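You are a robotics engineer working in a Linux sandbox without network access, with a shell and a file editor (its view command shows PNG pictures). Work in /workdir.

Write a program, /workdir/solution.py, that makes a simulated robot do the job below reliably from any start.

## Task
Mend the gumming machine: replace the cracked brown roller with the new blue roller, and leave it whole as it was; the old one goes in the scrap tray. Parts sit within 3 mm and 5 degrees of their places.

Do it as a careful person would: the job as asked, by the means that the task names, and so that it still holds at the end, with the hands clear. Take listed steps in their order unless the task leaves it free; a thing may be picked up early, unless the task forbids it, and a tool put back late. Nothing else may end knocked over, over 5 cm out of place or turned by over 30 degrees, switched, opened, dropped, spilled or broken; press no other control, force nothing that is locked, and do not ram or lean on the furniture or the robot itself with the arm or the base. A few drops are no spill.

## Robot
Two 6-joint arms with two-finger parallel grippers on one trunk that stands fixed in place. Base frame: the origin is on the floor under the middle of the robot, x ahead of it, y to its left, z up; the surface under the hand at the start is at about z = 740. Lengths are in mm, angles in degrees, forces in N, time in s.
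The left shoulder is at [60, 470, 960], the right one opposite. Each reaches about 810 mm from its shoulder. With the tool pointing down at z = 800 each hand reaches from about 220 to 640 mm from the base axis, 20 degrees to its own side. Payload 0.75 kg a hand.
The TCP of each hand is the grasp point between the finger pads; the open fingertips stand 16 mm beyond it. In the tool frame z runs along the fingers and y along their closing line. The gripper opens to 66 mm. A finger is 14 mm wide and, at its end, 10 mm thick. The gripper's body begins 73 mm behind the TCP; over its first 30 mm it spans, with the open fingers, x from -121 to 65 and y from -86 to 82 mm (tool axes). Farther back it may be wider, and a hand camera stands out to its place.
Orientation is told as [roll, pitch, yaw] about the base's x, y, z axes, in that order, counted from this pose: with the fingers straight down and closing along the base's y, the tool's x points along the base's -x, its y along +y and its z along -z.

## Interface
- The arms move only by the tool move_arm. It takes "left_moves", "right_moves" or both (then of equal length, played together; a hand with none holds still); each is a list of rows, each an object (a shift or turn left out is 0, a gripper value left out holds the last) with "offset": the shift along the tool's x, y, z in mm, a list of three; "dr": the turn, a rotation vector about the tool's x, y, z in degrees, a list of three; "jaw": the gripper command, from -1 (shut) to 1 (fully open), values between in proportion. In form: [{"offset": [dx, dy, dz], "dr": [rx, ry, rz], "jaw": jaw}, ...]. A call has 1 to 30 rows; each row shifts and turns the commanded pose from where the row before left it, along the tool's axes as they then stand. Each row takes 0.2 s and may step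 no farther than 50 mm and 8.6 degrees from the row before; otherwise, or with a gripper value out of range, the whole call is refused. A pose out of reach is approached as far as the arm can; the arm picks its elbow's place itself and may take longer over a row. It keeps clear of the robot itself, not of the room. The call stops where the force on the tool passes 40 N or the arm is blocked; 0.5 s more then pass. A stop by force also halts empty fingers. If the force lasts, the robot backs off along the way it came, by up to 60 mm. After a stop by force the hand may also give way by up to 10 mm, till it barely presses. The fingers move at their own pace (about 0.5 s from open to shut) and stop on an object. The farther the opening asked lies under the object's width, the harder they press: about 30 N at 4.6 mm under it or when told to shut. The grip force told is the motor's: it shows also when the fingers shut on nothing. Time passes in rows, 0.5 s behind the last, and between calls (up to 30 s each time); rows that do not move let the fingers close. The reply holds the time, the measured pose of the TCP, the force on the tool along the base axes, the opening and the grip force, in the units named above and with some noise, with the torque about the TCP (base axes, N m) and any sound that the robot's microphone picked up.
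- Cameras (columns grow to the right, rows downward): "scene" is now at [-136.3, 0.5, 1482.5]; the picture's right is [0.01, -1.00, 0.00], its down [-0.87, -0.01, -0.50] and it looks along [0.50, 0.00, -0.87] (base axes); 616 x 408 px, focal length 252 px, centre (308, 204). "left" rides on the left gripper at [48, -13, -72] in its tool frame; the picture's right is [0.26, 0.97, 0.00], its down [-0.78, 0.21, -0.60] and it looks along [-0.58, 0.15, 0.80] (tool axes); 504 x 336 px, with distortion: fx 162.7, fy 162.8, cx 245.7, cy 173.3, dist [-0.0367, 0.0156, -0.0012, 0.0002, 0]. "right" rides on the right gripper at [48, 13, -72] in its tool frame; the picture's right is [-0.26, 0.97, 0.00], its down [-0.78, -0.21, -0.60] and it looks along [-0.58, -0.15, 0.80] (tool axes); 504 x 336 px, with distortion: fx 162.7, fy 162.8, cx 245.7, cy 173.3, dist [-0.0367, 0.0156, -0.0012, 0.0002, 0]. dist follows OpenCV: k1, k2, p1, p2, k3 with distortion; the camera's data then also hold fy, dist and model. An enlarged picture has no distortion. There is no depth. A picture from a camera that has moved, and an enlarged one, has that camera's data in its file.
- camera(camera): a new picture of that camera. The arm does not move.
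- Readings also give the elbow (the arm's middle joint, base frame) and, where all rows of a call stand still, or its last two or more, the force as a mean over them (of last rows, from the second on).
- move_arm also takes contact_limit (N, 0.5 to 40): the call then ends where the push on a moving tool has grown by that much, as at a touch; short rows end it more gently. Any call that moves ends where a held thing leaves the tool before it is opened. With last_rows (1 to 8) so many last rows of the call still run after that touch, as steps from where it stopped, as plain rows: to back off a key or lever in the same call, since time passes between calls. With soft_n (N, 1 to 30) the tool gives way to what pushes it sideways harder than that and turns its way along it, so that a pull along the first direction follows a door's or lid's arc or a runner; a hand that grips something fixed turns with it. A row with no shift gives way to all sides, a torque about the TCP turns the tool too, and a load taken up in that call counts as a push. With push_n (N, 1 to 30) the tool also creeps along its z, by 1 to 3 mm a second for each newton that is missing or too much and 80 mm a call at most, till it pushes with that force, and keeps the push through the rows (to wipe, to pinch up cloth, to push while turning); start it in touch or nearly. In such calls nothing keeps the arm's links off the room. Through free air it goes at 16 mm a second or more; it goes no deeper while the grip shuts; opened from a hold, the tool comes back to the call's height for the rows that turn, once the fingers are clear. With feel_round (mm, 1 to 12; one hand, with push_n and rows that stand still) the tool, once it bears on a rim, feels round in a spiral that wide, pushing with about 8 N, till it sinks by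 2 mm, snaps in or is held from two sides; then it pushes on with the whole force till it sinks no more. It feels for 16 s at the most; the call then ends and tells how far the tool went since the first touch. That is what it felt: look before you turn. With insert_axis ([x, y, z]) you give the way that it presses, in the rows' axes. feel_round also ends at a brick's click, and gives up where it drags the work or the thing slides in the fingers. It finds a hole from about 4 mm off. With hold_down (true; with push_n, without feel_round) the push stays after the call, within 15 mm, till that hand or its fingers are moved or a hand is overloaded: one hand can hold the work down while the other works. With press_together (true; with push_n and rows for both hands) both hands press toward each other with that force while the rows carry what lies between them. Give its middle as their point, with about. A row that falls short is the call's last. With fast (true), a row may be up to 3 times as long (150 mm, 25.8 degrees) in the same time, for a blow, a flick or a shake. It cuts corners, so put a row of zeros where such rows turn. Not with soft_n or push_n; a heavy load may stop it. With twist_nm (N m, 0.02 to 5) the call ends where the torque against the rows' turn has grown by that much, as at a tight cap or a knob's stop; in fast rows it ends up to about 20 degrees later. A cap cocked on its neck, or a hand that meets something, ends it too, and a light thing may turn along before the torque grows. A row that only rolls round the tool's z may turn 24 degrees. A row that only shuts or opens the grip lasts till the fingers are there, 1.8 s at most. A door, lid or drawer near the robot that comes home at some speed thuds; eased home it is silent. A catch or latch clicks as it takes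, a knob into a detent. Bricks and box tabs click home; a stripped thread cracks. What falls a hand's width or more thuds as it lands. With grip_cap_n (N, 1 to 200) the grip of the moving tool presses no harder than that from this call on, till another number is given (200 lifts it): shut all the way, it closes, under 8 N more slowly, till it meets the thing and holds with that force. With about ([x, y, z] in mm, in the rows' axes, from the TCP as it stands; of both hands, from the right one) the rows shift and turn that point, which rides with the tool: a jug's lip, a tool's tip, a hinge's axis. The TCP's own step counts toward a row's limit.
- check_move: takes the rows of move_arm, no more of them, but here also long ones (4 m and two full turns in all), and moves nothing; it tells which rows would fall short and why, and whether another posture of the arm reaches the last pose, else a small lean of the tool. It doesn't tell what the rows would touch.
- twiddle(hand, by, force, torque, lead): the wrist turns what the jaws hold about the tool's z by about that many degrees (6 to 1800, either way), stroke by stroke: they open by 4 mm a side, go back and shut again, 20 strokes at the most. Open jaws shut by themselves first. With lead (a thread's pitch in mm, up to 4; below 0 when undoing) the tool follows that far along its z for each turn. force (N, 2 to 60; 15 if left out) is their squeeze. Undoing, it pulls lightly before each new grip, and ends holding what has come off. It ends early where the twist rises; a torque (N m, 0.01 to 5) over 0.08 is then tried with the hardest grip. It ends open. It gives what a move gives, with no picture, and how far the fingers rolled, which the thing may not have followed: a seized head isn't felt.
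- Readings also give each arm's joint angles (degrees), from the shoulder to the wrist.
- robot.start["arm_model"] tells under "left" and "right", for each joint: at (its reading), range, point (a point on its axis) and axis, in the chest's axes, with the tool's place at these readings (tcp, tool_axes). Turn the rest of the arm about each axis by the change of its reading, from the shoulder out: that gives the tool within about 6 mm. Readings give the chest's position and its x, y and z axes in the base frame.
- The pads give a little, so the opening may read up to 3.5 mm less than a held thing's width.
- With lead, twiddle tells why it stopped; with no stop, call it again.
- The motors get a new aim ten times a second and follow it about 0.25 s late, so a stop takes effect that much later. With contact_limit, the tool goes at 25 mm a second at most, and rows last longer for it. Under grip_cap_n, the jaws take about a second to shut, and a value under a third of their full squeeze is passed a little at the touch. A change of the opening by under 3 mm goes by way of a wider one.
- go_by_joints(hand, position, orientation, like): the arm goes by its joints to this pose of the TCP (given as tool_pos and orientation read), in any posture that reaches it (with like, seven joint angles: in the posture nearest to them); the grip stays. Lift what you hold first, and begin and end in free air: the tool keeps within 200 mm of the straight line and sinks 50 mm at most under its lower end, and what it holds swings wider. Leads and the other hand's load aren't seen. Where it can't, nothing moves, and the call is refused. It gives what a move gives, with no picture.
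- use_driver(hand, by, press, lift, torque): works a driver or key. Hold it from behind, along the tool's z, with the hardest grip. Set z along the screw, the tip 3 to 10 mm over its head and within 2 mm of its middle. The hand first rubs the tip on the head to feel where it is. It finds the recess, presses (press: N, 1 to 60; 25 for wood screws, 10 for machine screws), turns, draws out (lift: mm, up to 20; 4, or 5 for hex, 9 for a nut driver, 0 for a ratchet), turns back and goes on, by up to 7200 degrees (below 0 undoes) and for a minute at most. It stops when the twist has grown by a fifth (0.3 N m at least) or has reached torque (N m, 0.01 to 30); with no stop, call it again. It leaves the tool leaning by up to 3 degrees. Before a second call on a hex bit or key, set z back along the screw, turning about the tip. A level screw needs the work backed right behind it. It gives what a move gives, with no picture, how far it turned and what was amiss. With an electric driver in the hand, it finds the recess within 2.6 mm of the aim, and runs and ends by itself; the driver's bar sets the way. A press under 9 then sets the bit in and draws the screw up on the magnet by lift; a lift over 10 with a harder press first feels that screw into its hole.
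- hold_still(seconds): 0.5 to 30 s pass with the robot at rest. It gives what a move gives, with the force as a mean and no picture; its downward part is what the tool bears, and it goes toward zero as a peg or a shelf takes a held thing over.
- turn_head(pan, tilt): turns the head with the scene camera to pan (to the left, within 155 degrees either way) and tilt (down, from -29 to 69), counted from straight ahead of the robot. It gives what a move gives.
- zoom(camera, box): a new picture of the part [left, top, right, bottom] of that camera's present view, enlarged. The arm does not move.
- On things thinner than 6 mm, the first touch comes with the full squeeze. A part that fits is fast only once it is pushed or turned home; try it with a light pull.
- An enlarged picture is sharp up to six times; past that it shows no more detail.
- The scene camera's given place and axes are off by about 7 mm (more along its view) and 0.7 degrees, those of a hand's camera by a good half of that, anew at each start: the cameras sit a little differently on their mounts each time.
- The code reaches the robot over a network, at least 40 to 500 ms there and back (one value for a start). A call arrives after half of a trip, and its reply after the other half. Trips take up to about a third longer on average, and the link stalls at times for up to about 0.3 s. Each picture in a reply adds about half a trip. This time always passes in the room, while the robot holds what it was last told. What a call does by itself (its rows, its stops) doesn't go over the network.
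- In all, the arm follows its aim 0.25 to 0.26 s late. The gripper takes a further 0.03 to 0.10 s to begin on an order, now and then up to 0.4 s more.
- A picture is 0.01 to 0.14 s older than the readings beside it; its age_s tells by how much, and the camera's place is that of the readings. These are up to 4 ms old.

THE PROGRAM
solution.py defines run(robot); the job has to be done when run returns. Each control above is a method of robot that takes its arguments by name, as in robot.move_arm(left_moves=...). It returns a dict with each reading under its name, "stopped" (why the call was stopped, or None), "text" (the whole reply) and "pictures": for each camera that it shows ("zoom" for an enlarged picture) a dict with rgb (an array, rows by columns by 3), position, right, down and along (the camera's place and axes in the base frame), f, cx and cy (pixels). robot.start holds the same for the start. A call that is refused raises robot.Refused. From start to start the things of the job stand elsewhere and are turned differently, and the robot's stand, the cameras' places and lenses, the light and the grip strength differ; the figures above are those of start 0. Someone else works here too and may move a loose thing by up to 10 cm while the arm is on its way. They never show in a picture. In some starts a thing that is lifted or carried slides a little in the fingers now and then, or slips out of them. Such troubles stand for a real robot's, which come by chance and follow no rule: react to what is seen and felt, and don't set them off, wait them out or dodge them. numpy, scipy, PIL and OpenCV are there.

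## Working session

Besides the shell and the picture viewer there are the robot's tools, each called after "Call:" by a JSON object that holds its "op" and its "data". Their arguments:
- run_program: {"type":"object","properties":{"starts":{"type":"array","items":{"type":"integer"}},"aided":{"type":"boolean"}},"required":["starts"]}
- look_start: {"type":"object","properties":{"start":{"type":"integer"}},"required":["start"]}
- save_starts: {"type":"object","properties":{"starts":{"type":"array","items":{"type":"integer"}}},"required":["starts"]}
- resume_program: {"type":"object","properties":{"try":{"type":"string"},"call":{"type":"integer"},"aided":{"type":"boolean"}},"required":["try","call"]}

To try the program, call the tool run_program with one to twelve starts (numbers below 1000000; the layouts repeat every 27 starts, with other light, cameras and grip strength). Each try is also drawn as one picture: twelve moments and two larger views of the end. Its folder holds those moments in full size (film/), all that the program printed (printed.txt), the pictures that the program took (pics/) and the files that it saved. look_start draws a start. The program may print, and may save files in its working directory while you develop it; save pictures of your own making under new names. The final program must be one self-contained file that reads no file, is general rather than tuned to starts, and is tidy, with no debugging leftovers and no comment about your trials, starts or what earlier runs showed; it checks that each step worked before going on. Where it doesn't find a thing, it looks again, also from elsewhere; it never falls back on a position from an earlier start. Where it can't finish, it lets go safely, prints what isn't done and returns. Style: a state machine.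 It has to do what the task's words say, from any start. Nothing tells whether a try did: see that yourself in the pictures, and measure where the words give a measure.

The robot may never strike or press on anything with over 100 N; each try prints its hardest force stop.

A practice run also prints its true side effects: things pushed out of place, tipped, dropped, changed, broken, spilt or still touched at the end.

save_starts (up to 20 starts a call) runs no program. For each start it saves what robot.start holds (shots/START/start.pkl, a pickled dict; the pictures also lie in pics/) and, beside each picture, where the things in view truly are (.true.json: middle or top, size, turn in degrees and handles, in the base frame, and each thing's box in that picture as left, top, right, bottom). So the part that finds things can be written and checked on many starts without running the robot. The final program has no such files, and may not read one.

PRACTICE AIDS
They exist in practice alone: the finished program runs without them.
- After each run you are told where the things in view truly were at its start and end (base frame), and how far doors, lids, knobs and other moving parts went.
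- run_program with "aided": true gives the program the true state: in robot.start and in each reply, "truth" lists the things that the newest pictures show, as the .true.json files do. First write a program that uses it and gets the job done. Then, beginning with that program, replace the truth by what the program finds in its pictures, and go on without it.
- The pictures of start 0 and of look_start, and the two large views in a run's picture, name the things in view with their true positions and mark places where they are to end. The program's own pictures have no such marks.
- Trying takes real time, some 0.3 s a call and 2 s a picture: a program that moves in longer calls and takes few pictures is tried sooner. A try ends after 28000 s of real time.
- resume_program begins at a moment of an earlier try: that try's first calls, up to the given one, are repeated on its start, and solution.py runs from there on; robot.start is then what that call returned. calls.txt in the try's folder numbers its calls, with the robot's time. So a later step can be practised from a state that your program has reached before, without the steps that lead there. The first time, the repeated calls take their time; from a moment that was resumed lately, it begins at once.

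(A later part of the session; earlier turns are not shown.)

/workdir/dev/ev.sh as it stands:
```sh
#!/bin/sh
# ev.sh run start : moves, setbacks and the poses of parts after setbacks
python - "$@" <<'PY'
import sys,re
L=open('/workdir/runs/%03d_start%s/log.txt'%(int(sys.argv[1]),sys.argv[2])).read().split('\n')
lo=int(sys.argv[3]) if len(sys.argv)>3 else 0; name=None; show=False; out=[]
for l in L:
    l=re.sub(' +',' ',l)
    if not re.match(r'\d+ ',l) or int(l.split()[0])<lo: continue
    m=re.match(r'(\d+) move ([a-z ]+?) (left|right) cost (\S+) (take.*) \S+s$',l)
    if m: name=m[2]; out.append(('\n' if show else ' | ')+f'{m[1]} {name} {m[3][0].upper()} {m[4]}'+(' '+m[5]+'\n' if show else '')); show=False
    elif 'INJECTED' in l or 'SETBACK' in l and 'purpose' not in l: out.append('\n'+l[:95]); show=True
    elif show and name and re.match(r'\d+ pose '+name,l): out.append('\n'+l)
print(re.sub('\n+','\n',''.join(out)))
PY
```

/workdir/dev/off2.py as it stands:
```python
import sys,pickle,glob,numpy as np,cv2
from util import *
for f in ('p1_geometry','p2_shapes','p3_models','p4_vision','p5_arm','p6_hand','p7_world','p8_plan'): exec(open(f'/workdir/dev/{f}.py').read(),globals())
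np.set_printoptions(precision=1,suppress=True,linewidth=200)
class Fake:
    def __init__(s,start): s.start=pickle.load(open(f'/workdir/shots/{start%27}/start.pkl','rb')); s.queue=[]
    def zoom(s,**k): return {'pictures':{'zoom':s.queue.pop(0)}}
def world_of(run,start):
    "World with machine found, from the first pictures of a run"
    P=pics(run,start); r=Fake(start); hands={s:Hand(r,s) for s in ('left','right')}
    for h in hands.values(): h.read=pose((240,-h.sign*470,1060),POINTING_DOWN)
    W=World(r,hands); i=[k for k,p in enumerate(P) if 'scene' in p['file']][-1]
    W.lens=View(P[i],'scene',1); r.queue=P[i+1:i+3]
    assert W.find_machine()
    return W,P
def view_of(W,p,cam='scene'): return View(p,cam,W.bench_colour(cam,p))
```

```bash
cd /workdir/dev; cat p5_arm.py p3_models.py; cat off4.py; cat a70.py; cat devlog.py
```

```text
# ---------------------------------------------------------------- arms

UPPER_ARM, FOREARM, HAND = np.array([59.55, 0, 300]), 300.0, 199.7
POINTING_DOWN = np.diag([-1.0, 1, -1])
STICTION = np.array([0.33, 0.68, 0.52, 0.14, 0.2, 0.33])    # half the band in which each joint stays put
SAG = np.array([0, 0.35, 0.15, 0, 0, 0])                    # where the middle of that band lies
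JOLT = np.array([0.1, 0.11, 0.13, 0.16, 0.18, 0.16])        # how far off a joint comes to rest when it has moved
STIFFNESS = np.array([67, 195, 225, 50, 75, 10])            # N m per radian
LEVER = np.array([1, 1, 1, 0.8, 1.2, 1.6])                  # what a degree about each of the tool's axes counts, in mm


class Setback(Exception):
    """A step didn't work."""


class Kinematics:
    """How an arm's six joint angles and its tool's pose go together."""

    def __init__(self, side):
        self.sign = 1 if side == 'right' else -1
        self.shoulder = np.array([60.0, -470 * self.sign, 960])

    def forward(self, q):
        s = self.sign
        upper = turn(Z * s * q[0]) @ turn(Y * q[1])
        fore = upper @ turn(Y * q[2])
        R = fore @ turn(Z * s * q[3]) @ turn(Y * q[4]) @ turn(Z * s * q[5])
        return pose(self.shoulder + upper @ UPPER_ARM + FOREARM * fore[:, 2] + HAND * R[:, 2], R)

    def wrist(self, T):
        """From the shoulder to the wrist."""
        return T[..., :3, 3] - HAND * T[..., :3, 2] - self.shoulder

    def joints(self, T):
        """The joint angles for a pose, or for each of many."""
        (x, y, z), upper = np.moveaxis(self.wrist(T), -1, 0), np.linalg.norm(UPPER_ARM)
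        bend = np.arccos(np.clip((x * x + y * y + z * z - upper ** 2 - FOREARM ** 2) / (2 * upper * FOREARM), -1, 1))
        lift = np.arctan2(np.hypot(x, y), z) - np.arctan2(FOREARM * np.sin(bend), upper + FOREARM * np.cos(bend))
        waist, crank = np.arctan2(y, x), np.arctan2(UPPER_ARM[0], UPPER_ARM[2])
        cw, sw, cf, sf = np.cos(waist), np.sin(waist), np.cos(lift + bend), np.sin(lift + bend)
        fore = np.array([[cw * cf, sw * cf, -sf], [-sw, cw, 0 * cw], [cw * sf, sw * sf, cf]])
        M = np.einsum('ij...,...jk->ik...', fore, T[..., :3, :3])
        roll, spin = np.arctan2(M[1, 2], M[0, 2]), np.arctan2(M[2, 1], -M[2, 0])
        pitch, s = np.arccos(np.clip(M[2, 2], -1, 1)), self.sign
        return np.degrees(np.stack([s * waist, lift - crank, bend + crank, s * roll, pitch, s * spin], -1))

    def within_reach(self, T, reach=600.0):
        w = self.wrist(T)
        return shifted(T, -unit(w) * max(0.0, np.linalg.norm(w) - reach))

    def give(self, q):
        """How many degrees each joint yields to a newton along the vertical."""
        rises = np.array([self.forward(q + d)[2, 3] - self.forward(q)[2, 3] for d in np.eye(6) * 0.1])
        return np.degrees(rises / np.radians(0.1) / 1000 / STIFFNESS)


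def rows_for(A, B, shift, angle):
    change = unstep(inv(A) @ B)
    return int(np.ceil(max(np.linalg.norm(change[:3]) / shift, np.linalg.norm(change[3:]) / angle, 0.01)))


def between(A, B, share):
    return pose(A[:3, 3] + share * (B[:3, 3] - A[:3, 3]), A[:3, :3] @ turn(share * rotvec(inv(A) @ B)))


class Drive(Kinematics):
    """Moves one arm to poses as its motors read them, making up for the friction of its joints and for its load."""

    def __init__(self, robot, side):
        super().__init__(side)
        self.robot, self.side, self.heard = robot, side, []
        self.take(robot.start)
        self.aim, self.heading, self.sag, self.band = self.read, np.zeros(6), SAG.copy(), STICTION.copy()
        self.lift = 0.0

    def take(self, reply):
        side = self.side
        R = Rotation.from_euler('xyz', reply[side + '_orientation'], degrees=True).as_matrix()
        self.read = pose(reply[side + '_tool_pos'], R @ POINTING_DOWN)
        self.opening = reply[side + '_opening']
        if reply.get('heard'):
            self.heard.append(str(reply['heard']))

    def has_heard(self, sound):
        return any(sound in heard for heard in self.heard)

    def send(self, aims, opening=None):
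        """Plays aims, one to a row where the step allows it."""
        steps, last = [], self.aim
        for aim in aims:
            count = rows_for(last, aim, 48, 8.3)
            steps += [between(last, aim, (i + 1) / count) for i in range(count)]
            last = aim
        for first in range(0, len(steps), 30):
            rows = []
            for aim in steps[first:first + 30]:
                change = unstep(inv(self.aim) @ aim)
                rows.append({'offset': change[:3].tolist(), 'dr': change[3:].tolist()})
                if opening is not None:
                    rows[-1]['jaw'] = float(np.clip(opening / 33 - 1, -1, 1))
                self.aim = aim
            reply = self.robot.move_arm(**{self.side + '_moves': rows})
            self.take(reply)
            if reply['stopped']:
                self.aim, self.heading = self.read, np.zeros(6)
                raise Setback(reply['stopped'])

    def offset(self, q):
        """How far beyond these joint angles the motors must aim to get there."""
        return self.heading * self.band - self.sag + (self.lift * self.give(q) if self.lift else 0)

    def aim_for(self, q):
        return self.within_reach(self.forward(q + self.offset(q)), 603.5)

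    def learn(self, moved, gain):
        """Takes up what the joints that were driven have fallen short by."""
        q = self.joints(self.read)
        miss = np.clip((q + self.offset(q) - self.joints(self.aim)) * moved, -1, 1)
        self.sag = self.sag + gain * miss
        self.band = np.clip(self.band - 0.12 * miss * self.heading, 0.5 * STICTION, 1.7 * STICTION)

    def run(self, path, pace=35.0, opening=None):
        """Goes through free air along straight lines through the poses, by so many mm a row."""
        q, last, aims = self.joints(self.read), self.read, []
        for goal in path:
            count = rows_for(last, goal, pace, pace / 5.5)
            for i in range(count):
                ahead = self.joints(self.within_reach(between(last, goal, (i + 1) / count)))
                moves = np.abs(ahead - q) > JOLT
                self.heading, q = np.where(moves, np.sign(ahead - q), self.heading), np.where(moves, ahead, q)
                aims.append(self.aim_for(q))
            last = goal
        self.send(aims, opening)
        self.learn(np.abs(self.heading) == 1, 0.5)

    def miss(self, goal):
        return unstep(inv(self.read) @ goal) * LEVER

    def nudge(self, goal, share=0.7, gain=0.2):
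        """One small move toward a pose close by, with those joints alone that are worth moving."""
        q, miss = self.joints(self.read), self.miss(goal)
        slope = np.array([unstep(inv(self.read) @ self.forward(q + d)) for d in np.eye(6) * 0.1]).T
        slope = slope * 10 * LEVER[:, None]
        noise = np.sum(slope ** 2, 0) * JOLT ** 2
        best, change = np.inf, np.zeros(6)
        for moved in itertools.product((0, 1), repeat=6):
            if any(moved):
                tried = np.linalg.lstsq(slope * moved, miss, rcond=None)[0]
                cost = np.sum((miss - slope @ tried) ** 2) + noise @ moved
                if cost < best:
                    best, change = cost, tried * moved
        self.heading = np.where(change != 0, np.sign(change), 0.5 * np.sign(self.heading))
        self.send([self.aim_for(q + share * change)] * 2)
        self.learn(change != 0, gain)

    def settle(self, goal, within=1.2, tries=4):
        """Closes in on a pose."""
        for _ in range(tries):
            if np.linalg.norm(self.miss(goal)) < within:
                break
            self.nudge(goal)

    def relax(self, opening=None):
        """Lets the motors aim where the arm is, so that it presses on nothing."""
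        self.heading = np.zeros(6)
        self.send([self.aim_for(self.joints(self.read))] * 2, opening)


# ---------------------------------------------------------------- the things of the job (each with its length along y)

BOTH = (1, -1)
POST_TOP = 130.0
NOTCHES = (-75, 0, 75)


def machine():
    """The base, the gum pan and two slotted posts."""
    pan = [box('metal', -47, 47, -94, 94, 6, 8), *(box('metal', side * 45, side * 47, -94, 94, 6, 20) for side in BOTH),
           *(box('metal', -47, 47, end * 92, end * 94, 6, 20) for end in BOTH)]
    for solid in pan:
        solid.edges = []
    solids = [box('green', -55, 55, -139.5, 139.5, 0, 6, 0.8), *pan]
    post = [(11.75, 6), (32, 6), (32, POST_TOP - 4), (28, POST_TOP), (12.75, POST_TOP), (11.75, POST_TOP - 1)]
    for end in BOTH:
        solids.append(box('green', -8.75, 8.75, end * 97, end * 113, 6, 38))
        for side in BOTH:
            solids.append(prism('green', [(side * x, z) for x, z in post], end * 97, end * 113))
            solids.append(box('green', side * 8.75, side * 11.75, end * 97, end * 113, 6, 104))
    return Shape(solids)


def roller(material, radius):
    solids = [cylinder(material, radius, -89.5, 89.5, 1.5)]
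    for end in BOTH:
        solids += [cylinder('chrome', 11.5, end * 89.5, end * 93), cylinder('brass', 8, end * 93, end * 113),
                   cylinder('metal', 5, end * 113, end * 120)]
    return Shape(solids)


def pipe():
    solids = [cylinder('white', 9, -91.5, 91.5)]
    for end in BOTH:
        solids += [box('white', -14, 14, end * 91.5, end * 95.5, -9, 9),
                   box('white', -11, 11, end * 97, end * 113, -9, 9)]
    return Shape(solids)


def cap():
    return Shape([box('red', -19, 19, -12, 12, -4, 12, 2.5), box('red', -11.3, 11.3, -7, 7, -12, -4)], 3)


def roller_rest():
    solids = [box('wood', -115, 115, -85, 85, 0, 8)]
    for side, end in itertools.product(BOTH, BOTH):
        for block in ((4.5, 70.5, 59, 16), (79.5, 115, 115, 91)):
            solids.append(prism('wood', [(side * x, z) for x, z in zip(block, (8, 8, 21, 21))], end * 54, end * 66))
    return Shape(solids)


def tray():
    """The scrap tray. Only the long outer edges of its walls show well."""
    floor, walls = box('yellow', -61, 61, -141, 141, 0, 4), []
    for side in BOTH:
        walls += [box('yellow', side * 60, side * 63, -133, 133, 0, 33.5),
                  box('yellow', -53, 53, side * 140, side * 143, 0, 33.5)]
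    rings = np.array([[(62, 132, z), (63, 137, z), (57, 143, z), (52, 142, z)] for z in (0, 33.5)])
    corners = [loft('yellow', *(rings * (side, end, 1))) for side, end in itertools.product(BOTH, BOTH)]
    for solid in (floor, *corners):
        solid.edges = []
    for wall in walls:
        wall.edges = [edge for edge in wall.edges
                      if np.linalg.norm(edge[0] - edge[1]) > 50 and np.any(np.abs(edge[0][:2]) > (62, 142))]
    return Shape([floor, *corners, *walls])


SHAPES = {'machine': machine(), 'tray': tray(), 'rest': roller_rest(), 'brown roller': roller('brown', 18),
          'blue roller': roller('blue', 18), 'steel roller': roller('metal', 15), 'pipe': pipe(),
          'left cap': cap(), 'right cap': cap()}

# A part's kind, its place in the machine, its width between the pads, its middle's height over its foot, its weight.
Part = namedtuple('Part', 'kind seat width foot weight')
PARTS = {'brown roller': Part('roller', pose((0, 0, 46)), 36, 18, 2.5),
         'blue roller': Part('roller', pose((0, 0, 46)), 36, 18, 2.5),
         'steel roller': Part('roller', pose((0, 0, 79)), 30, 15, 4.5),
         'pipe': Part('pipe', pose((0, 0, 113)), 18, 9, 0.5),
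         'left cap': Part('cap', pose((0, 105, 134)), 38, 12, 0.1),
         'right cap': Part('cap', pose((0, -105, 134)), 38, 12, 0.1)}


def width_at(name, grip):
    """How wide a part is between the pads of a tool with this pose on it."""
    return 24 if PARTS[name].kind == 'cap' and abs(grip[0, 1]) < 0.7 else PARTS[name].width


def grid(xs, ys, zs):
    return np.array(list(itertools.product(xs, ys, zs)), float)


def marks(name):
    """What tells a thing from afar: materials, each with its weight, points that show it
    and points beside that don't."""
    if name == 'machine':
        return [('red', 0.5, grid([0], (-105, 105), [140]), grid((-50, 50), (-140, -70, 70, 140), [140])),
                ('green', 0.5, np.vstack([grid([-32], (-105, 105), (30, 70, 110)), grid([-45], (-127, 127), [6])]),
                 np.vstack([grid([-75], (-120, 0, 120), [0]), grid([-40], (-160, 160), [0])]))]
    if name in ('tray', 'rest'):
        material, x, y, z = ('yellow', 65, 145, 20) if name == 'tray' else ('wood', 115, 85, 8)
        xs, ys = np.linspace(15 - x, x - 15, 4), np.linspace(15 - y, y - 15, 4)
        around = np.vstack([grid((-x - 22, x + 22), ys, [z]), grid(xs, (-y - 22, y + 22), [z])])
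        return [(material, 1, grid(xs, ys, [z]), around)]
    if PARTS[name].kind == 'cap':
        around = np.vstack([grid((-34, 34), [0], [4]), grid((-14, 14), (-28, 28), [4])])
        return [('red', 1, grid((-8, 8), (-3, 3), [4]), around)]
    ys, beside = np.linspace(-78, 78, 7), PARTS[name].width * 0.6 + 10
    material = SHAPES[name].solids[0].material.replace('metal', 'white')
    around = np.vstack([grid((-beside, beside), ys, [0]), grid((-3, 3), (-132, 132), [0])])
    body = (material, 0.7, grid([0], ys, [0]), around)
    bushes = ('brass', 0.3, grid([0], (-103, 103), [0]), grid((-22, 22), (-103, 103), [0]))
    return [body] if name == 'pipe' else [body, bushes]


def finger_tip(side):
    """The last 30 mm of a finger as the hand's camera sees it; its pad lies at y = 0."""
    tip = loft('black', [(8, 0, 15.7), (-1.9, 0, 15.7), (-1.9, side * 1.5, 15.7), (8, side * 1.5, 15.7)],
               [(14, side * 3, -14), (-12.5, side * 3, -14), (-12.5, side * 15, -14), (14, side * 15, -14)])
    tip.edges = [(*edge[:5], False) for edge in tip.edges if max(edge[0][2], edge[1][2]) > 0]
    return Shape([tip], 1.0)


def finger(side):
    shank = loft('black', [(14, side * 3, -14), (-12.5, side * 3, -14), (-12.5, side * 15, -14), (14, side * 15, -14)],
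                 [(26, side * 12, -73), (-26, side * 12, -73), (-26, side * 45, -73), (26, side * 45, -73)])
    return Shape([finger_tip(side).solids[0], shank])


def gripper_body(sign):
    return Shape([box('black', -28, 28, -86, 86, -102, -73), box('black', -121, -28, -24, 24, -135, -80),
                  box('black', 42, 66, sign * 13 - 11, sign * 13 + 11, -90, -68),
                  box('black', -32, 32, -32, 32, -230, -102)])


FINGERS = {side: finger(side) for side in BOTH}
BODIES = {'left': gripper_body(-1), 'right': gripper_body(1)}
exec(open('/workdir/dev/off3.py').read())
import re
def state_at(run,s,n):
    "world as it was at the survey that ended at call n"
    D=load_run(run,s); L=[L for L in D['looks'] if L['n']<=n][-1]; W=restore(D,L)
    for h in W.hands.values(): h.read=pose((240,-h.sign*470,1060),POINTING_DOWN); h.held=None
    W.bench,W.clutter=D['maps'][0][1],D['maps'][0][2].astype(np.float32)
    M=W.poses['machine']
    for line in open(f'/workdir/runs/{run:03d}_start{s}/log.txt'):
        m=re.match(r'(\d+)   pose ([a-z ]+) \[(.*?)\] (\S+)',line)
        if m and int(m[1])==n: W.poses[m[2]]=flat(*apply(M,np.array(m[3].split(),float)),float(m[4]))
    Z_=[x for x in D['log'][:n] if x[0] in('zoom','camera')]; k=len(Z_)
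    while Z_[k-1][1]['camera']!='scene' or Z_[k-1][1]['box'][2]-Z_[k-1][1]['box'][0]<300: k-=1
    D['k']=k-1; D['wide']=view_of(W,D['pic'](k-1)); return D,W
def show_map(W,H=None):
    H=np.maximum(W.clutter,height_map(W.poses.items())) if H is None else H
    im=np.zeros(H.shape+(3,),np.uint8); im[W.bench>0]=(90,80,60); im[H>0]=(60,160,60); im[W.clutter>0]=(200,60,60); im[W.clutter>30]=(np.array([1,.6,.6])*(100+W.clutter[W.clutter>30,None]*.57)).astype(np.uint8)
    return cv2.resize(im[::-1,::-1],None,fx=1.2,fy=1.2,interpolation=cv2.INTER_NEAREST)
import glob,re,numpy as np
np.set_printoptions(precision=1,suppress=True,linewidth=200)
rows=[]
for d in sorted(glob.glob('/workdir/runs/0[12][0-9]_start*')):
    run=int(d.split('/')[-1][:3])
    if run<17: continue
    try: L=open(d+'/log.txt').read().split('\n')
    except: continue
    st=None; last=None; put=None
    for l in L:
        m=re.match(r'\d+  move .*put \[(.*?)\]',l)
        if m: put=np.array(m[1].split(),float)
        m=re.match(r"(\d+) LAY \('(\w+ roller)', '(\w+)'",l)
        if m: st=m[2] if m[2]!='brown roller' else None; side=m[3]; rel=False; continue
        if 'RELEASE' in l: rel=True
        m=re.match(r'\d+     creep \[(.*?)\] miss \[(.*?)\] lift (\S+)',l)
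        if m and st and not rel: last=np.array(m[1].split(),float),np.array(m[2].split(),float),float(m[3])
        m=st and rel and re.match(r'(\d+)   pose '+st+r' \[(.*?)\] (\S+)',l)
        if m:
            p=np.array(m[2].split(),float)
            if last[0][2]<(19 if st[0]=='s' else 22): rows.append((np.linalg.norm((p-last[0])[:2]),run,d.split('start')[-1],m[1],st[:2],side[0],last[0],(p-last[0])[:2],'miss',last[1],'lean',put[3:]))
            st=None
rows.sort(key=lambda r:-r[0]); print(len(rows),np.array([r[0] for r in rows]))
for r in rows[:12]: print('%.0f'%r[0],*r[1:])


import pickle, time, traceback, os
np.set_printoptions(precision=1, suppress=True, linewidth=220)
_L = open('log.txt', 'w'); _S = dict(n=0, truth={}, draws=0, t=0, log=[], views=[])
def note(*a): print(_S['n'], *a, file=_L, flush=True)
_print = print
class Logged:
    def __init__(s, robot): s.r, s.start, s.Refused = robot, robot.start, robot.Refused
    def __getattr__(s, name):
        def call(**kw):
            r = getattr(s.r, name)(**kw); _S['n'] += 1
            _S['pics'] = _S.get('pics', 0) + (name in ('zoom', 'camera'))
            _S['log'].append((name, kw, {k: v for k, v in r.items() if k not in ('pictures', 'text')}))
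            if r.get('truth'): _S['truth'] = r['truth']
            if r.get('stopped'): note('STOP', r['stopped'])
            if r.get('heard'): note('HEARD', r['heard'])
            return r
        return call
def save_fit(fit, tag):
    n = 0; ids = []; sets = fit.edges()
    for v in fit.views:
        im = np.clip(v.rgb * [200, 185, 165], 0, 255).astype(np.uint8).copy()
        for e in sets:
            if e.view is v:
                miss, quality = e.matches(np.full(len(e.pixel), 3.5))
                for i, (p, r) in enumerate(zip(e.pixel, e.span)):
                    good = quality[i] > .12 and abs(miss[i]) < 1.5
                    c = (0, 255, 0) if good else (0, 120, 255) if e.hidden[i] else (255, 0, 255)
                    a, b = (p - .25 * r) * 16, (p + .25 * r) * 16
                    cv2.line(im, tuple(a.astype(int)), tuple(b.astype(int)), c, 1, cv2.LINE_AA, 4)
                n += len(e.pixel)
        cv2.putText(im, tag, (4, 16), 0, .5, (255, 255, 0), 1)
        cv2.imwrite('fit%03d.jpg' % _S['draws'], im[..., ::-1]); ids.append(_S['draws']); _S['draws'] += 1
    return ids
TRUE = {'blue roller': 'new blue roller', 'brown roller': 'cracked brown roller', 'steel roller': 'steel roller', 'pipe': 'gum pipe', 'left cap': 'keeper cap', 'right cap': 'keeper cap', 'tray': 'scrap tray', 'rest': 'roller rest'}
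def vs_truth(name, T, M):
    ts = [t for t in _S['truth'] if t['name'] == TRUE.get(name)]
    if not ts or 'M' not in _S: return ''
    p = apply(inv(M), T[:3, 3]) + _S['M']
    t = min(ts, key=lambda t: np.linalg.norm(t['centre'] - p))
    if name == 'tray': return 'err%s' % np.r_[(p - t['centre'])[:2], wrap(yaw_of(T) - yaw_of(M) - t['yaw'], 180)]
    return 'err%s' % np.r_[p - t['centre'], wrap(yaw_of(T) - yaw_of(M) - 90 - t['yaw'], 180)] + (' tilt %d/%d' % (np.degrees(np.arccos(np.clip(T[2, 2], -1, 1))), t['tilt']) if kind_of(name) in ('cap', 'pipe') and (t['tilt'] or T[2, 2] < 0.99) else '')
_fit_init = Fit.__init__
def _init(self, *a, **k):
    t = time.process_time(); _fit_init(self, *a, **k)
    ids = save_fit(self, '%d %s %s' % (_S['n'], _S.get('state'), self.fitted[0]))
    n = self.fitted[0]
    note('  fit', ids, n, 'sc %.2f' % self.score, ' '.join('%s%.2f/%d' % (k[:3], v, self.count[k]) for k, v in list(self.support.items()) if self.count[k] > 3 and (k in self.fitted or k == 'brass')), 'x', self.u * self.spread,
         vs_truth(n, self.frames[n], self.frames['machine']) if 'machine' in self.frames else '', '%.1fs' % (time.process_time() - t))
Fit.__init__ = _init
import copy
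_look = World.look
def look(self, hand, loose=(), from_afar=False):
    _S.setdefault('looks', []).append(dict(n=_S['n'], pic=_S['pics'], state=_S.get('state'), side=hand.side, loose=tuple(loose), afar=from_afar, poses=dict(self.poses),
        scene_error=self.scene_error, colour=dict(self.colour), hands={s: copy.deepcopy({k: v for k, v in vars(h).items() if k in
        'read opening mount told_mount held grip loads faults sightings'.split()}) for s, h in self.hands.items()}))
    return _look(self, hand, loose, from_afar)
World.look = look
_nudge = Drive.nudge
def nudge(self, goal, share=0.7, gain=0.2):
    _nudge(self, goal, share, gain); J = _S['job']; M = inv(J.world.poses['machine'])
    T = M @ (self.tool @ self.grip if self.held else self.tool)
    note('   ', 'creep' if gain == 0 else 'nudge', T[:3, 3], 'miss', gap(goal, self.read), 'lift %.1f' % self.lift, 'op', self.opening)
Drive.nudge = nudge
def _wrap(name):
    f = getattr(Job, name)
    def g(self):
        _S['state'] = name; m = self.move
        note(name.upper(), (m.name, m.hand.side) if m and name not in ('survey', 'choose') else ''); t = time.process_time()
        try: r = f(self)
        except Setback as e: note('SETBACK', e); raise
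        W = self.world; M = inv(W.poses['machine']) if 'machine' in W.poses else None
        if name == 'choose' and r and self.move:
            m = self.move; d = lambda T: np.r_[(M @ T)[:3, 3], yaw_of(T), np.degrees(np.arcsin((M @ T)[:2, 2]))]
            note(' move', m.name, m.hand.side, 'cost %.1f' % m.cost, 'take', d(W.poses[m.name] @ m.taken @ m.grip), 'put', d(m.place @ m.grip), '%.1fs' % (time.process_time() - t))
        if name == 'survey':
            for n, T in W.poses.items():
                if n != 'machine': note('  pose', n, (M @ T)[:3, 3], '%.1f' % yaw_of(T), vs_truth(n, T, W.poses['machine']))
            _S.setdefault('maps', []).append((dict(W.poses), W.bench.copy(), W.clutter.astype(np.uint16)))
        if name in _S.get('stop', ()): return None
        return r
    g.__name__ = name; setattr(Job, name, g)
for _n in [n for n in 'prepare calibrate survey search choose reach grasp lift carry lay align insert release recover give_up'.split() if hasattr(Job, n)]: _wrap(_n)
def run(robot):
    for t in robot.start.get('truth', []):
        if t['name'] == 'steel roller': _S['M'] = np.array(t['centre']) - [0, 0, 79]
    J = _S['job'] = Job(Logged(robot))
    try: J.run()
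    except Exception: note(traceback.format_exc()); print(traceback.format_exc()[-600:])
    finally:
        pickle.dump(dict(log=_S['log'], looks=_S.get('looks'), slids=_S.get('slids'), maps=_S.get('maps', [])[:1], faults={s: h.faults for s, h in J.hands.items()}), open('log.pkl', 'wb'))
        print('calls', _S['n'], 'cpu %.0f' % time.process_time())
_slid = World.slid
def slid(self, name, view):
    Fit.__init__ = _fit_init; T = self.poses[name]
    try: r = _slid(self, name, view)
    finally: Fit.__init__ = _init
    note('SLID' if r else '  not slid', name, (inv(T) @ self.poses[name])[:3, 3], vs_truth(name, self.poses[name], self.poses['machine']))
    _S.setdefault('slids', []).append(dict(_S['looks'][-1], n=_S['n'], pic=_S['pics'] - 1, poses=dict(self.poses, **{name: T}), name=name, camera=view.camera,
        hands={s: copy.deepcopy({k: v for k, v in vars(h).items() if k in 'read opening mount told_mount held grip loads faults sightings'.split()}) for s, h in self.hands.items()}))
    return r
World.slid = slid
```

```bash
cd /workdir/dev; ./ev.sh 26 126; echo; ./ev.sh 26 123; echo; ./ev.sh 26 113
```

```text
 | 18 left cap L 3.6 | 55 right cap R 1.4 | 92 pipe R 7.0
122 SETBACK no way is free to go on with the pipe
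125 pose pipe [-123.8 -264.8 190.4] -0.3 err[0.2 1.2 3.4 0.5] tilt 3/6
125 SETBACK no way is free to go on with the pipe
128 pose pipe [-124.3 -263.3 191.2] -0.4 err[0.7 1.7 3.2 0.4] tilt 3/6
128 SETBACK no way is free to go on with the pipe
131 pose pipe [-126.2 -264.2 191.5] -0.6 err[-0.2 1.8 3.5 0.2] tilt 3/6
131 SETBACK no way is free to go on with the pipe
134 pose pipe [-126.5 -263.2 191.7] -0.8 err[0.5 1.8 2.7 0. ] tilt 4/7
134 SETBACK no way is free to go on with the pipe
137 pose pipe [-127.5 -263.4 192.3] -0.8 err[ 0.5 1.6 3.3 -0. ] tilt 4/7
137 SETBACK no way is free to go on with the pipe
140 pose pipe [-128.2 -262.4 193.5] -0.6 err[0.8 1.6 3.5 0.2] tilt 4/7
140 SETBACK no way is free to go on with the pipe
143 pose pipe [-129.2 -262.9 193.8] -0.7 err[0.8 2.1 2.8 0.1] tilt 5/8
143 SETBACK no way is free to go on with the pipe
146 pose pipe [-129.6 -263. 194.6] -0.7 err[0.4 2. 3.6 0.1] tilt 5/8
146 SETBACK no way is free to go on with the pipe
149 pose pipe [-129.8 -262.5 195.4] -0.8 err[0.2 1.5 3.4 0. ] tilt 5/8
149 SETBACK no way is free to go on with the pipe
152 pose pipe [-131.3 -262.3 195.9] -0.9 err[0.7 1.7 2.9 0.9] tilt 5/9
152 SETBACK no way is free to go on with the pipe
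155 pose pipe [-131.3 -261.9 196.6] -0.9 err[ 0.7 2.1 3.6 -0.1] tilt 6/9
155 SETBACK no way is free to go on with the pipe
158 pose pipe [-132.8 -261.7 197. ] -0.7 err[1.2 1.3 3. 0.1] tilt 6/9
158 SETBACK no way is free to go on with the pipe
161 pose pipe [-133.1 -261.6 198. ] -0.6 err[0.9 1.4 3. 0.2] tilt 6/9
161 SETBACK no way is free to go on with the pipe
164 pose pipe [-134.3 -262.2 198. ] -0.7 err[0.7 1.8 3. 0.1] tilt 6/10
164 SETBACK no way is free to go on with the pipe
167 pose pipe [-134.3 -260.9 199.3] -0.8 err[0.7 2.1 3.3 0. ] tilt 7/10
167 SETBACK no way is free to go on with the pipe
170 pose pipe [-136.1 -261.5 199.6] -1.1 err[-0.1 1.5 3.6 0.7] tilt 7/10
170 SETBACK no way is free to go on with the pipe
173 pose pipe [-136.2 -260.6 200.6] -1.3 err[0.8 1.4 3.6 0.5] tilt 8/10
173 SETBACK no way is free to go on with the pipe
176 pose pipe [-138.8 -260.9 200.5] -1.3 err[0.2 2.1 3.5 0.6] tilt 8/11
176 SETBACK no way is free to go on with the pipe
179 pose pipe [-138. -261.4 201.8] -1.4 err[0. 1.6 3.8 0.4] tilt 8/11
179 SETBACK no way is free to go on with the pipe

 | 18 left cap R 2.3 | 55 right cap R 2.6 | 88 pipe R 7.0 | 124 steel roller R 37.3 | 161 steel roller R 19.6 | 188 brown roller R 3.4 | 244 brown roller R 1.0 | 286 steel roller R 22.7 | 292 steel roller R 18.3 | 299 steel roller R 18.8 | 303 steel roller R 18.9 | 307 steel roller R 18.8
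323 SETBACK the steel roller isn't between the fingers
333 pose steel roller [-2.3 -0.2 35.3] -0.1 err[ 271.7 -210.2 714.3 0.2]
333 steel roller R 21.8 take [ -2.4 10. 40.9 -90.1 0. -8. ] put [-169.9 199.9 20.7 90. -0. 8. ]
 | 337 steel roller R 18.2 | 344 steel roller R 18.8
358 SETBACK the steel roller isn't between the fingers
368 pose steel roller [-1.7 0.5 34.5] 0.2 err[ 272.3 -209.5 713.5 0.5]
368 steel roller R 22.2 take [-1.6 -9.7 40.1 90.2 -0.1 8. ] put [-169.9 199.9 20.7 90. -0. 8. ]
 | 372 steel roller R 23.2
386 SETBACK the steel roller isn't between the fingers
396 pose steel roller [-1.7 0.5 34.5] 0.3 err[ 272.3 -209.5 713.5 0.6]
396 steel roller R 22.2 take [-1.6 -9.6 40.1 90.3 -0.1 8. ] put [-169.9 199.9 20.7 90. -0. 8. ]
 | 400 steel roller R 17.9 | 404 steel roller R 17.9
420 SETBACK the steel roller isn't between the fingers
430 pose steel roller [-2.3 0.7 35.2] -0.1 err[ 271.7 -209.3 714.2 0.2]
430 steel roller R 21.5 take [-2.2 -9.5 40.9 89.9 -0. 8. ] put [-169.9 199.9 20.7 90. -0. 8. ]
 | 434 steel roller R 17.9 | 439 steel roller R 18.0 | 443 steel roller R 17.9 | 449 steel roller R 18.0
465 SETBACK the steel roller isn't between the fingers
475 pose steel roller [-1.6 -1.9 34.4] 0.3 err[ 272.4 -211.9 713.4 0.6]
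475 steel roller R 22.6 take [ -1.7 8.3 40.1 -89.7 0.1 -8. ] put [-169.9 199.9 20.7 90. -0. 8. ]
 | 479 steel roller R 18.1 | 485 steel roller R 21.0 | 489 steel roller R 22.6
502 SETBACK the steel roller isn't between the fingers
512 pose steel roller [-1.6 -2. 34.4] 0.2 err[ 272.4 -212. 713.4 0.5]
512 steel roller R 22.6 take [ -1.7 8.2 40.1 -89.8 0.1 -8. ] put [-169.9 199.9 20.7 90. -0. 8. ]
 | 516 steel roller R 18.1 | 522 steel roller R 18.8 | 527 steel roller R 18.8 | 536 steel roller R 18.8 | 542 steel roller R 18.8 | 548 steel roller R 20.5 | 554 steel roller R 20.4 | 560 steel roller R 21.3 | 564 steel roller R 21.6
577 SETBACK the steel roller isn't between the fingers
587 pose steel roller [-1.7 0.3 34.4] 0.3 err[ 272.3 -209.7 713.4 0.6]
587 steel roller R 22.2 take [-1.6 -9.8 40.1 90.3 -0.1 8. ] put [-169.9 199.9 20.7 90. -0. 8. ]
 | 591 steel roller R 20.4 | 595 steel roller R 20.7 | 599 steel roller R 18.3 | 603 steel roller R 18.4 | 608 steel roller R 18.4 | 613 steel roller R 18.5
629 SETBACK the steel roller isn't between the fingers
639 pose steel roller [-1.6 -1.9 34.4] 0.3 err[ 272.4 -211.9 713.4 0.6]
639 steel roller R 22.6 take [ -1.7 8.3 40.1 -89.7 0.1 -8. ] put [-169.9 199.9 20.7 90. -0. 8. ]
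 | 643 steel roller R 18.1 | 650 steel roller R 18.3 | 656 steel roller R 18.3 | 662 steel roller R 18.3

 | 18 left cap L 1.6 | 56 right cap R 2.1 | 95 pipe R 4.0 | 137 steel roller L 13.2
167 SETBACK stopped in row 11 (left hand): the held thing left the tool; the commanded pose is 
174 pose steel roller [86.4 6.8 25.5] -30.4 err[-0.6 -1.2 -0.5 0.1]
174 brown roller R 1.6 take [-0. 1.9 51.7 90.5 0. 8. ] put [ 56.4 -251.3 27.7 1. 8. 0.1]
 | 237 blue roller L 4.2 | 308 steel roller R 11.1
329 SETBACK stopped in row 3 (right hand): the held thing left the tool; the commanded pose is 
337 pose steel roller [106.7 -3.7 15. ] -20.8 err[-1.3 -1.7 0. -0.2]
337 steel roller R 19.6 take [ 92.5 -40.4 21.3 69.2 5.7 14.9] put [ 0. -39.3 85.3 90.5 0. 16. ]
505 SETBACK the steel roller doesn't go in
525 pose steel roller [-118.1 -233.6 200.8] 0.3 err[ 4.9 11.4 25.8 1.8]
552 SETBACK not found: right cap
556 pose steel roller [-119.7 -234.5 199.8] 0.2 err[ 2.3 10.5 25.8 1.8]
556 SETBACK no way is free to go on with the steel roller
559 pose steel roller [-116. -233.3 201.6] 0.1 err[ 2. 10.7 26.6 1.7]
559 SETBACK no way is free to go on with the steel roller
562 pose steel roller [-116.8 -233.4 200.6] 0.1 err[ 3.2 10.6 26.6 1.6]
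562 SETBACK no way is free to go on with the steel roller
565 pose steel roller [-115.3 -233.1 202. ] 0.3 err[ 2.7 10.9 27. 1.8]
565 SETBACK no way is free to go on with the steel roller
568 pose steel roller [-116.4 -233.3 201.3] 0.3 err[ 2.6 10.7 26.3 1.9]
568 SETBACK no way is free to go on with the steel roller
571 pose steel roller [-114.4 -233.3 202.9] 0.3 err[ 2.6 10.7 26.9 1.9]
571 SETBACK no way is free to go on with the steel roller
574 pose steel roller [-115. -233.4 202.8] 0.3 err[ 2. 10.6 26.8 1.9]
574 SETBACK no way is free to go on with the steel roller
577 pose steel roller [-113.7 -233.5 203.9] 0.4 err[ 2.3 10.5 26.9 1.9]
577 SETBACK no way is free to go on with the steel roller
580 pose steel roller [-114.3 -233.2 204.3] 0.7 err[ 2.7 10.8 27.3 2.2]
580 SETBACK no way is free to go on with the steel roller
583 pose steel roller [-113.3 -233.6 204.9] 0.6 err[ 2.7 10.4 26.9 2.1]
583 SETBACK no way is free to go on with the steel roller
586 pose steel roller [-113.4 -233.7 206. ] 0.6 err[ 2.6 10.3 27. 2.1]
586 SETBACK no way is free to go on with the steel roller
```

```bash
cd /workdir/dev; awk '$1>=88 && $1<=124' /workdir/runs/026_start126/log.txt | cut -c1-220; cat off3.py
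```

```text
89 SURVEY 
91   fit [37] tray sc 0.69 tra0.71/59 x [-0.1 -0.1 -0. ]  0.4s
91   fit [38] rest sc 0.78 res0.80/129 x [-0.   0.1 -0. ]  0.5s
91   fit [39] blue roller sc 0.58 blu0.64/19 bra0.67/6 x [ 0.1 -0.4  0.1] err[-0.4 -0.6 -0.9 -0.2] 0.4s
91   fit [40] left cap sc 0.63 lef0.72/13 x [-0.6 -0.6  0. ] err[-1.6 -0.5  0.   0.3] 0.3s
92   fit [41] right cap sc 0.88 rig0.92/43 x [-1.1  0.7 -0.1] err[-0.2 -0.5  0.  -0.2] 0.2s
92   pose brown roller [ 0.  0. 46.] 0.2 err[ 0. -0.  0.  0.]
92   pose steel roller [ 0.  0. 79.] 0.2 err[ 0. -0.  0.  0.]
92   pose pipe [  0.   0. 113.] 0.2 err[ 0. -0.  0.  0.]
92   pose tray [  48.4 -226.7    0. ] -92.0 
92   pose rest [ 17.7 251.2   0. ] 16.8 
92   pose blue roller [  1.6 229.4  26.1] -66.1 err[-0.4 -0.6 -0.9 -0.2]
92   pose left cap [-71.6 357.5  12. ] -29.5 err[-1.6 -0.5  0.   0.3]
92   pose right cap [  28.8 -329.5   12. ] -0.0 err[-0.2 -0.5  0.  -0.2]
92 CHOOSE 
92  move pipe right cost 7.0 take [  0.  -12.4 124.1  90.2  -0.   23. ] put [-150.   122.6   20.1   90.     0.1   23. ] 10.0s
92 REACH ('pipe', 'right')
95     nudge [ -0.  -12.5 193.9] miss [ 0.  -0.1 -0.2 -0.7 -0.   0.1] lift 0.0 op 50.1
96   fit [42] machine sc 0.77 mac0.83/91 ste0.55/17 bro0.79/13 pip0.78/65 res0.74/82 x [-0.  -0.  -0.3  0.3  0.1 -0.1]  1.1s
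98     nudge [  0.2 -13.2 153.4] miss [ 0.2 -0.8 -0.7 -0.8 -0.1 -0.7] lift 0.0 op 50.1
99   fit [43] machine sc 0.78 mac0.82/98 ste0.78/20 bro0.84/15 pip0.78/68 res0.71/54 x [-0.1 -0.4  0.  -0.1 -0.2  0.1]  0.9s
99 GRASP ('pipe', 'right')
102     nudge [ -1.3 -12.4 129.3] miss [-1.3 -0.   0.2 -0.4  0.1  0.1] lift 0.0 op 38.0
103     creep [  0.6 -12.3 126.5] miss [ 0.6  0.1  2.2 -0.2 -0.7 -0.1] lift 0.0 op 38.0
104     creep [ -2.3 -14.1 118.4] miss [-2.3 -1.7 -5.8 -1.   0.3  0.2] lift -0.7 op 38.0
105 LIFT ('pipe', 'right')
106     creep [ -0.   -0.1 113.3] miss [-0.4 -0.2 -5.8 -0.   0.2 -0. ] lift 0.5 op 16.8
107     creep [  0.1   0.2 115.8] miss [-0.3  0.1 -3.5  0.1  0.2 -0. ] lift 2.6 op 16.8
108     creep [  0.7  -0.1 121.7] miss [ 0.3 -0.1 -0.  -0.3  0.5 -0.2] lift 3.7 op 16.8
109     creep [  0.5  -0.1 125.4] miss [ 0.2 -0.1 -2.3 -0.2  0.2  0.2] lift 2.2 op 16.8
110     creep [  0.1   0.  129.2] miss [-0.2 -0.  -2.3 -0.2  0.4  0.1] lift 2.2 op 16.8
111     creep [  0.   -0.1 131.9] miss [-0.4 -0.1 -3.2 -0.2  0.4 -0. ] lift 2.2 op 16.8
112     creep [  1.2   0.6 140.4] miss [ 0.7  0.5  2.3  0.4 -0.2 -0.1] lift 3.2 op 16.8
113     creep [  0.8  -0.7 143.3] miss [ 0.3 -0.7 -1.7 -0.1  0.2 -0.3] lift 1.0 op 16.8
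114     creep [ -0.6  -0.4 143.8] miss [-0.9 -0.5 -1.2 -0.1  0.4  0.1] lift 1.2 op 16.8
115     creep [ -0.4  -0.2 144.3] miss [-0.8 -0.3 -0.7 -0.   0.3  0.1] lift 1.5 op 16.8
116 CARRY ('pipe', 'right')
119   fit [44] pipe sc 0.74 pip0.66/49 mac0.85/43 res0.74/153 x [-0.8 -0.5 -0.1 -0.4 -0.3  0.1 -0.   0.2  1.   1.4 -0.  -0. ] err[-2.   1.5  1.7 -0.2] tilt 1/5 0.7s
120   fit [45] tray sc 0.52 tra0.54/55 x [ 0.  -0.2 -0. ] err[ 0.2 -0.8 -0.2] 0.1s
120   fit [46] rest sc 0.78 res0.80/92 x [-0.1 -0.1  0.1] err[ -0.4   0.1 -10.   -0.3] 0.2s
120   fit [47] blue roller sc 0.55 blu0.62/16 bra0.63/5 x [ 0.1 -0.   0.1] err[-0.4 -0.7 -0.9 -0.1] 0.1s
120   fit [48] left cap sc 0.63 lef0.72/13 x [-0.2 -0.1  0. ] err[-1.8 -0.6  0.   0.3] 0.1s
120   fit [49] right cap sc 0.00 rig0.00/13 x [0. 0. 0.] err[-0.2 -0.5  0.  -0.2] 0.1s
120 SURVEY 
122   fit [50] tray sc 0.65 tra0.68/56 x [ 0.1 -0.5  0.1] err[-0.1 -0.8 -0.1] 0.1s
122   fit [51] rest sc 0.78 res0.79/129 x [-0.  0.  0.]  0.2s
122   fit [52] blue roller sc 0.57 blu0.63/19 bra0.63/6 x [-0.  -0.3  0. ] err[-0.7 -0.7 -0.9 -0.2] 0.1s
122   fit [53] left cap sc 0.63 lef0.72/13 x [-0.2 -0.1  0. ] err[-1.8 -0.6  0.   0.3] 0.1s
122   fit [54] right cap sc 0.42 rig0.58/5 x [-0.6 -0.1 -0. ] err[-0.8 -0.6  0.  -0.3] 0.1s
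122   pose brown roller [ 0.  0. 46.] 0.2 err[ 0. -0.  0.  0.]
122   pose steel roller [ 0.  0. 79.] 0.2 err[ 0. -0.  0.  0.]
122   pose pipe [-121.9 -263.3  190.3] -0.2 err[1.1 1.7 3.3 0.6] tilt 3/6
122   pose tray [  48.4 -226.7    0. ] -92.0 err[ 0.4 -0.7 -0.2]
122   pose rest [ 17.7 251.2   0. ] 16.8 
122   pose blue roller [  1.6 229.4  26.1] -66.1 err[-0.4 -0.6 -0.9 -0.2]
122   pose left cap [-71.6 357.5  12. ] -29.5 err[-1.6 -0.5  0.   0.3]
122   pose right cap [  28.8 -329.5   12. ] -0.0 err[-0.2 -0.5  0.  -0.2]
122 CHOOSE 
122 SETBACK no way is free to go on with the pipe
122 RECOVER 
124 SURVEY 
exec(open('/workdir/dev/off2.py').read())
import copy
def load_run(run,s):
    D=pickle.load(open(f'/workdir/runs/{run:03d}_start{s}/log.pkl','rb'))
    fs=sorted(glob.glob(f'/workdir/runs/{run:03d}_start{s}/pics/*.png'),key=lambda f:int(f.split('/')[-1].split('_')[0]))
    def pic(k):
        f=fs[3+k]
        p={a:(np.array(v) if isinstance(v,list) else v) for a,v in json.load(open(f[:-4]+'.json')).items()}
        p['rgb']=np.array(Image.open(f).convert('RGB')); p['file']=f.split('/')[-1][:-4]; return p
    D['pic']=pic; D['s']=s; D['npics']=len(fs)-3
    return D
def restore(D,L):
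    r=Fake(D['s']); hands={k:Hand(r,k) for k in ('left','right')}
    for k,h in hands.items():
        vars(h).update(copy.deepcopy(L['hands'][k])); last=h.sightings.pop()
        loads=h.loads; h.loads=last[1]; h.note(h.forward(last[0]),last[2],last[3]-np.diag([0.25]*3+[0.07]*3)**2); h.loads=loads
    W=World(r,hands); W.lens=View(D['pic'](0),'scene',1); W.scene_error=L['scene_error']; W.poses=dict(L['poses']); W.colour=dict(L['colour'])
    r.queue=[D['pic'](k) for k in range(L['pic'],min(L['pic']+2,D['npics']))]
    return W
def last_fits():
    out=[]; init=Fit.__init__
    def f(self,*a,**k): init(self,*a,**k); out.append(self)
    Fit.__init__=f; return out
```

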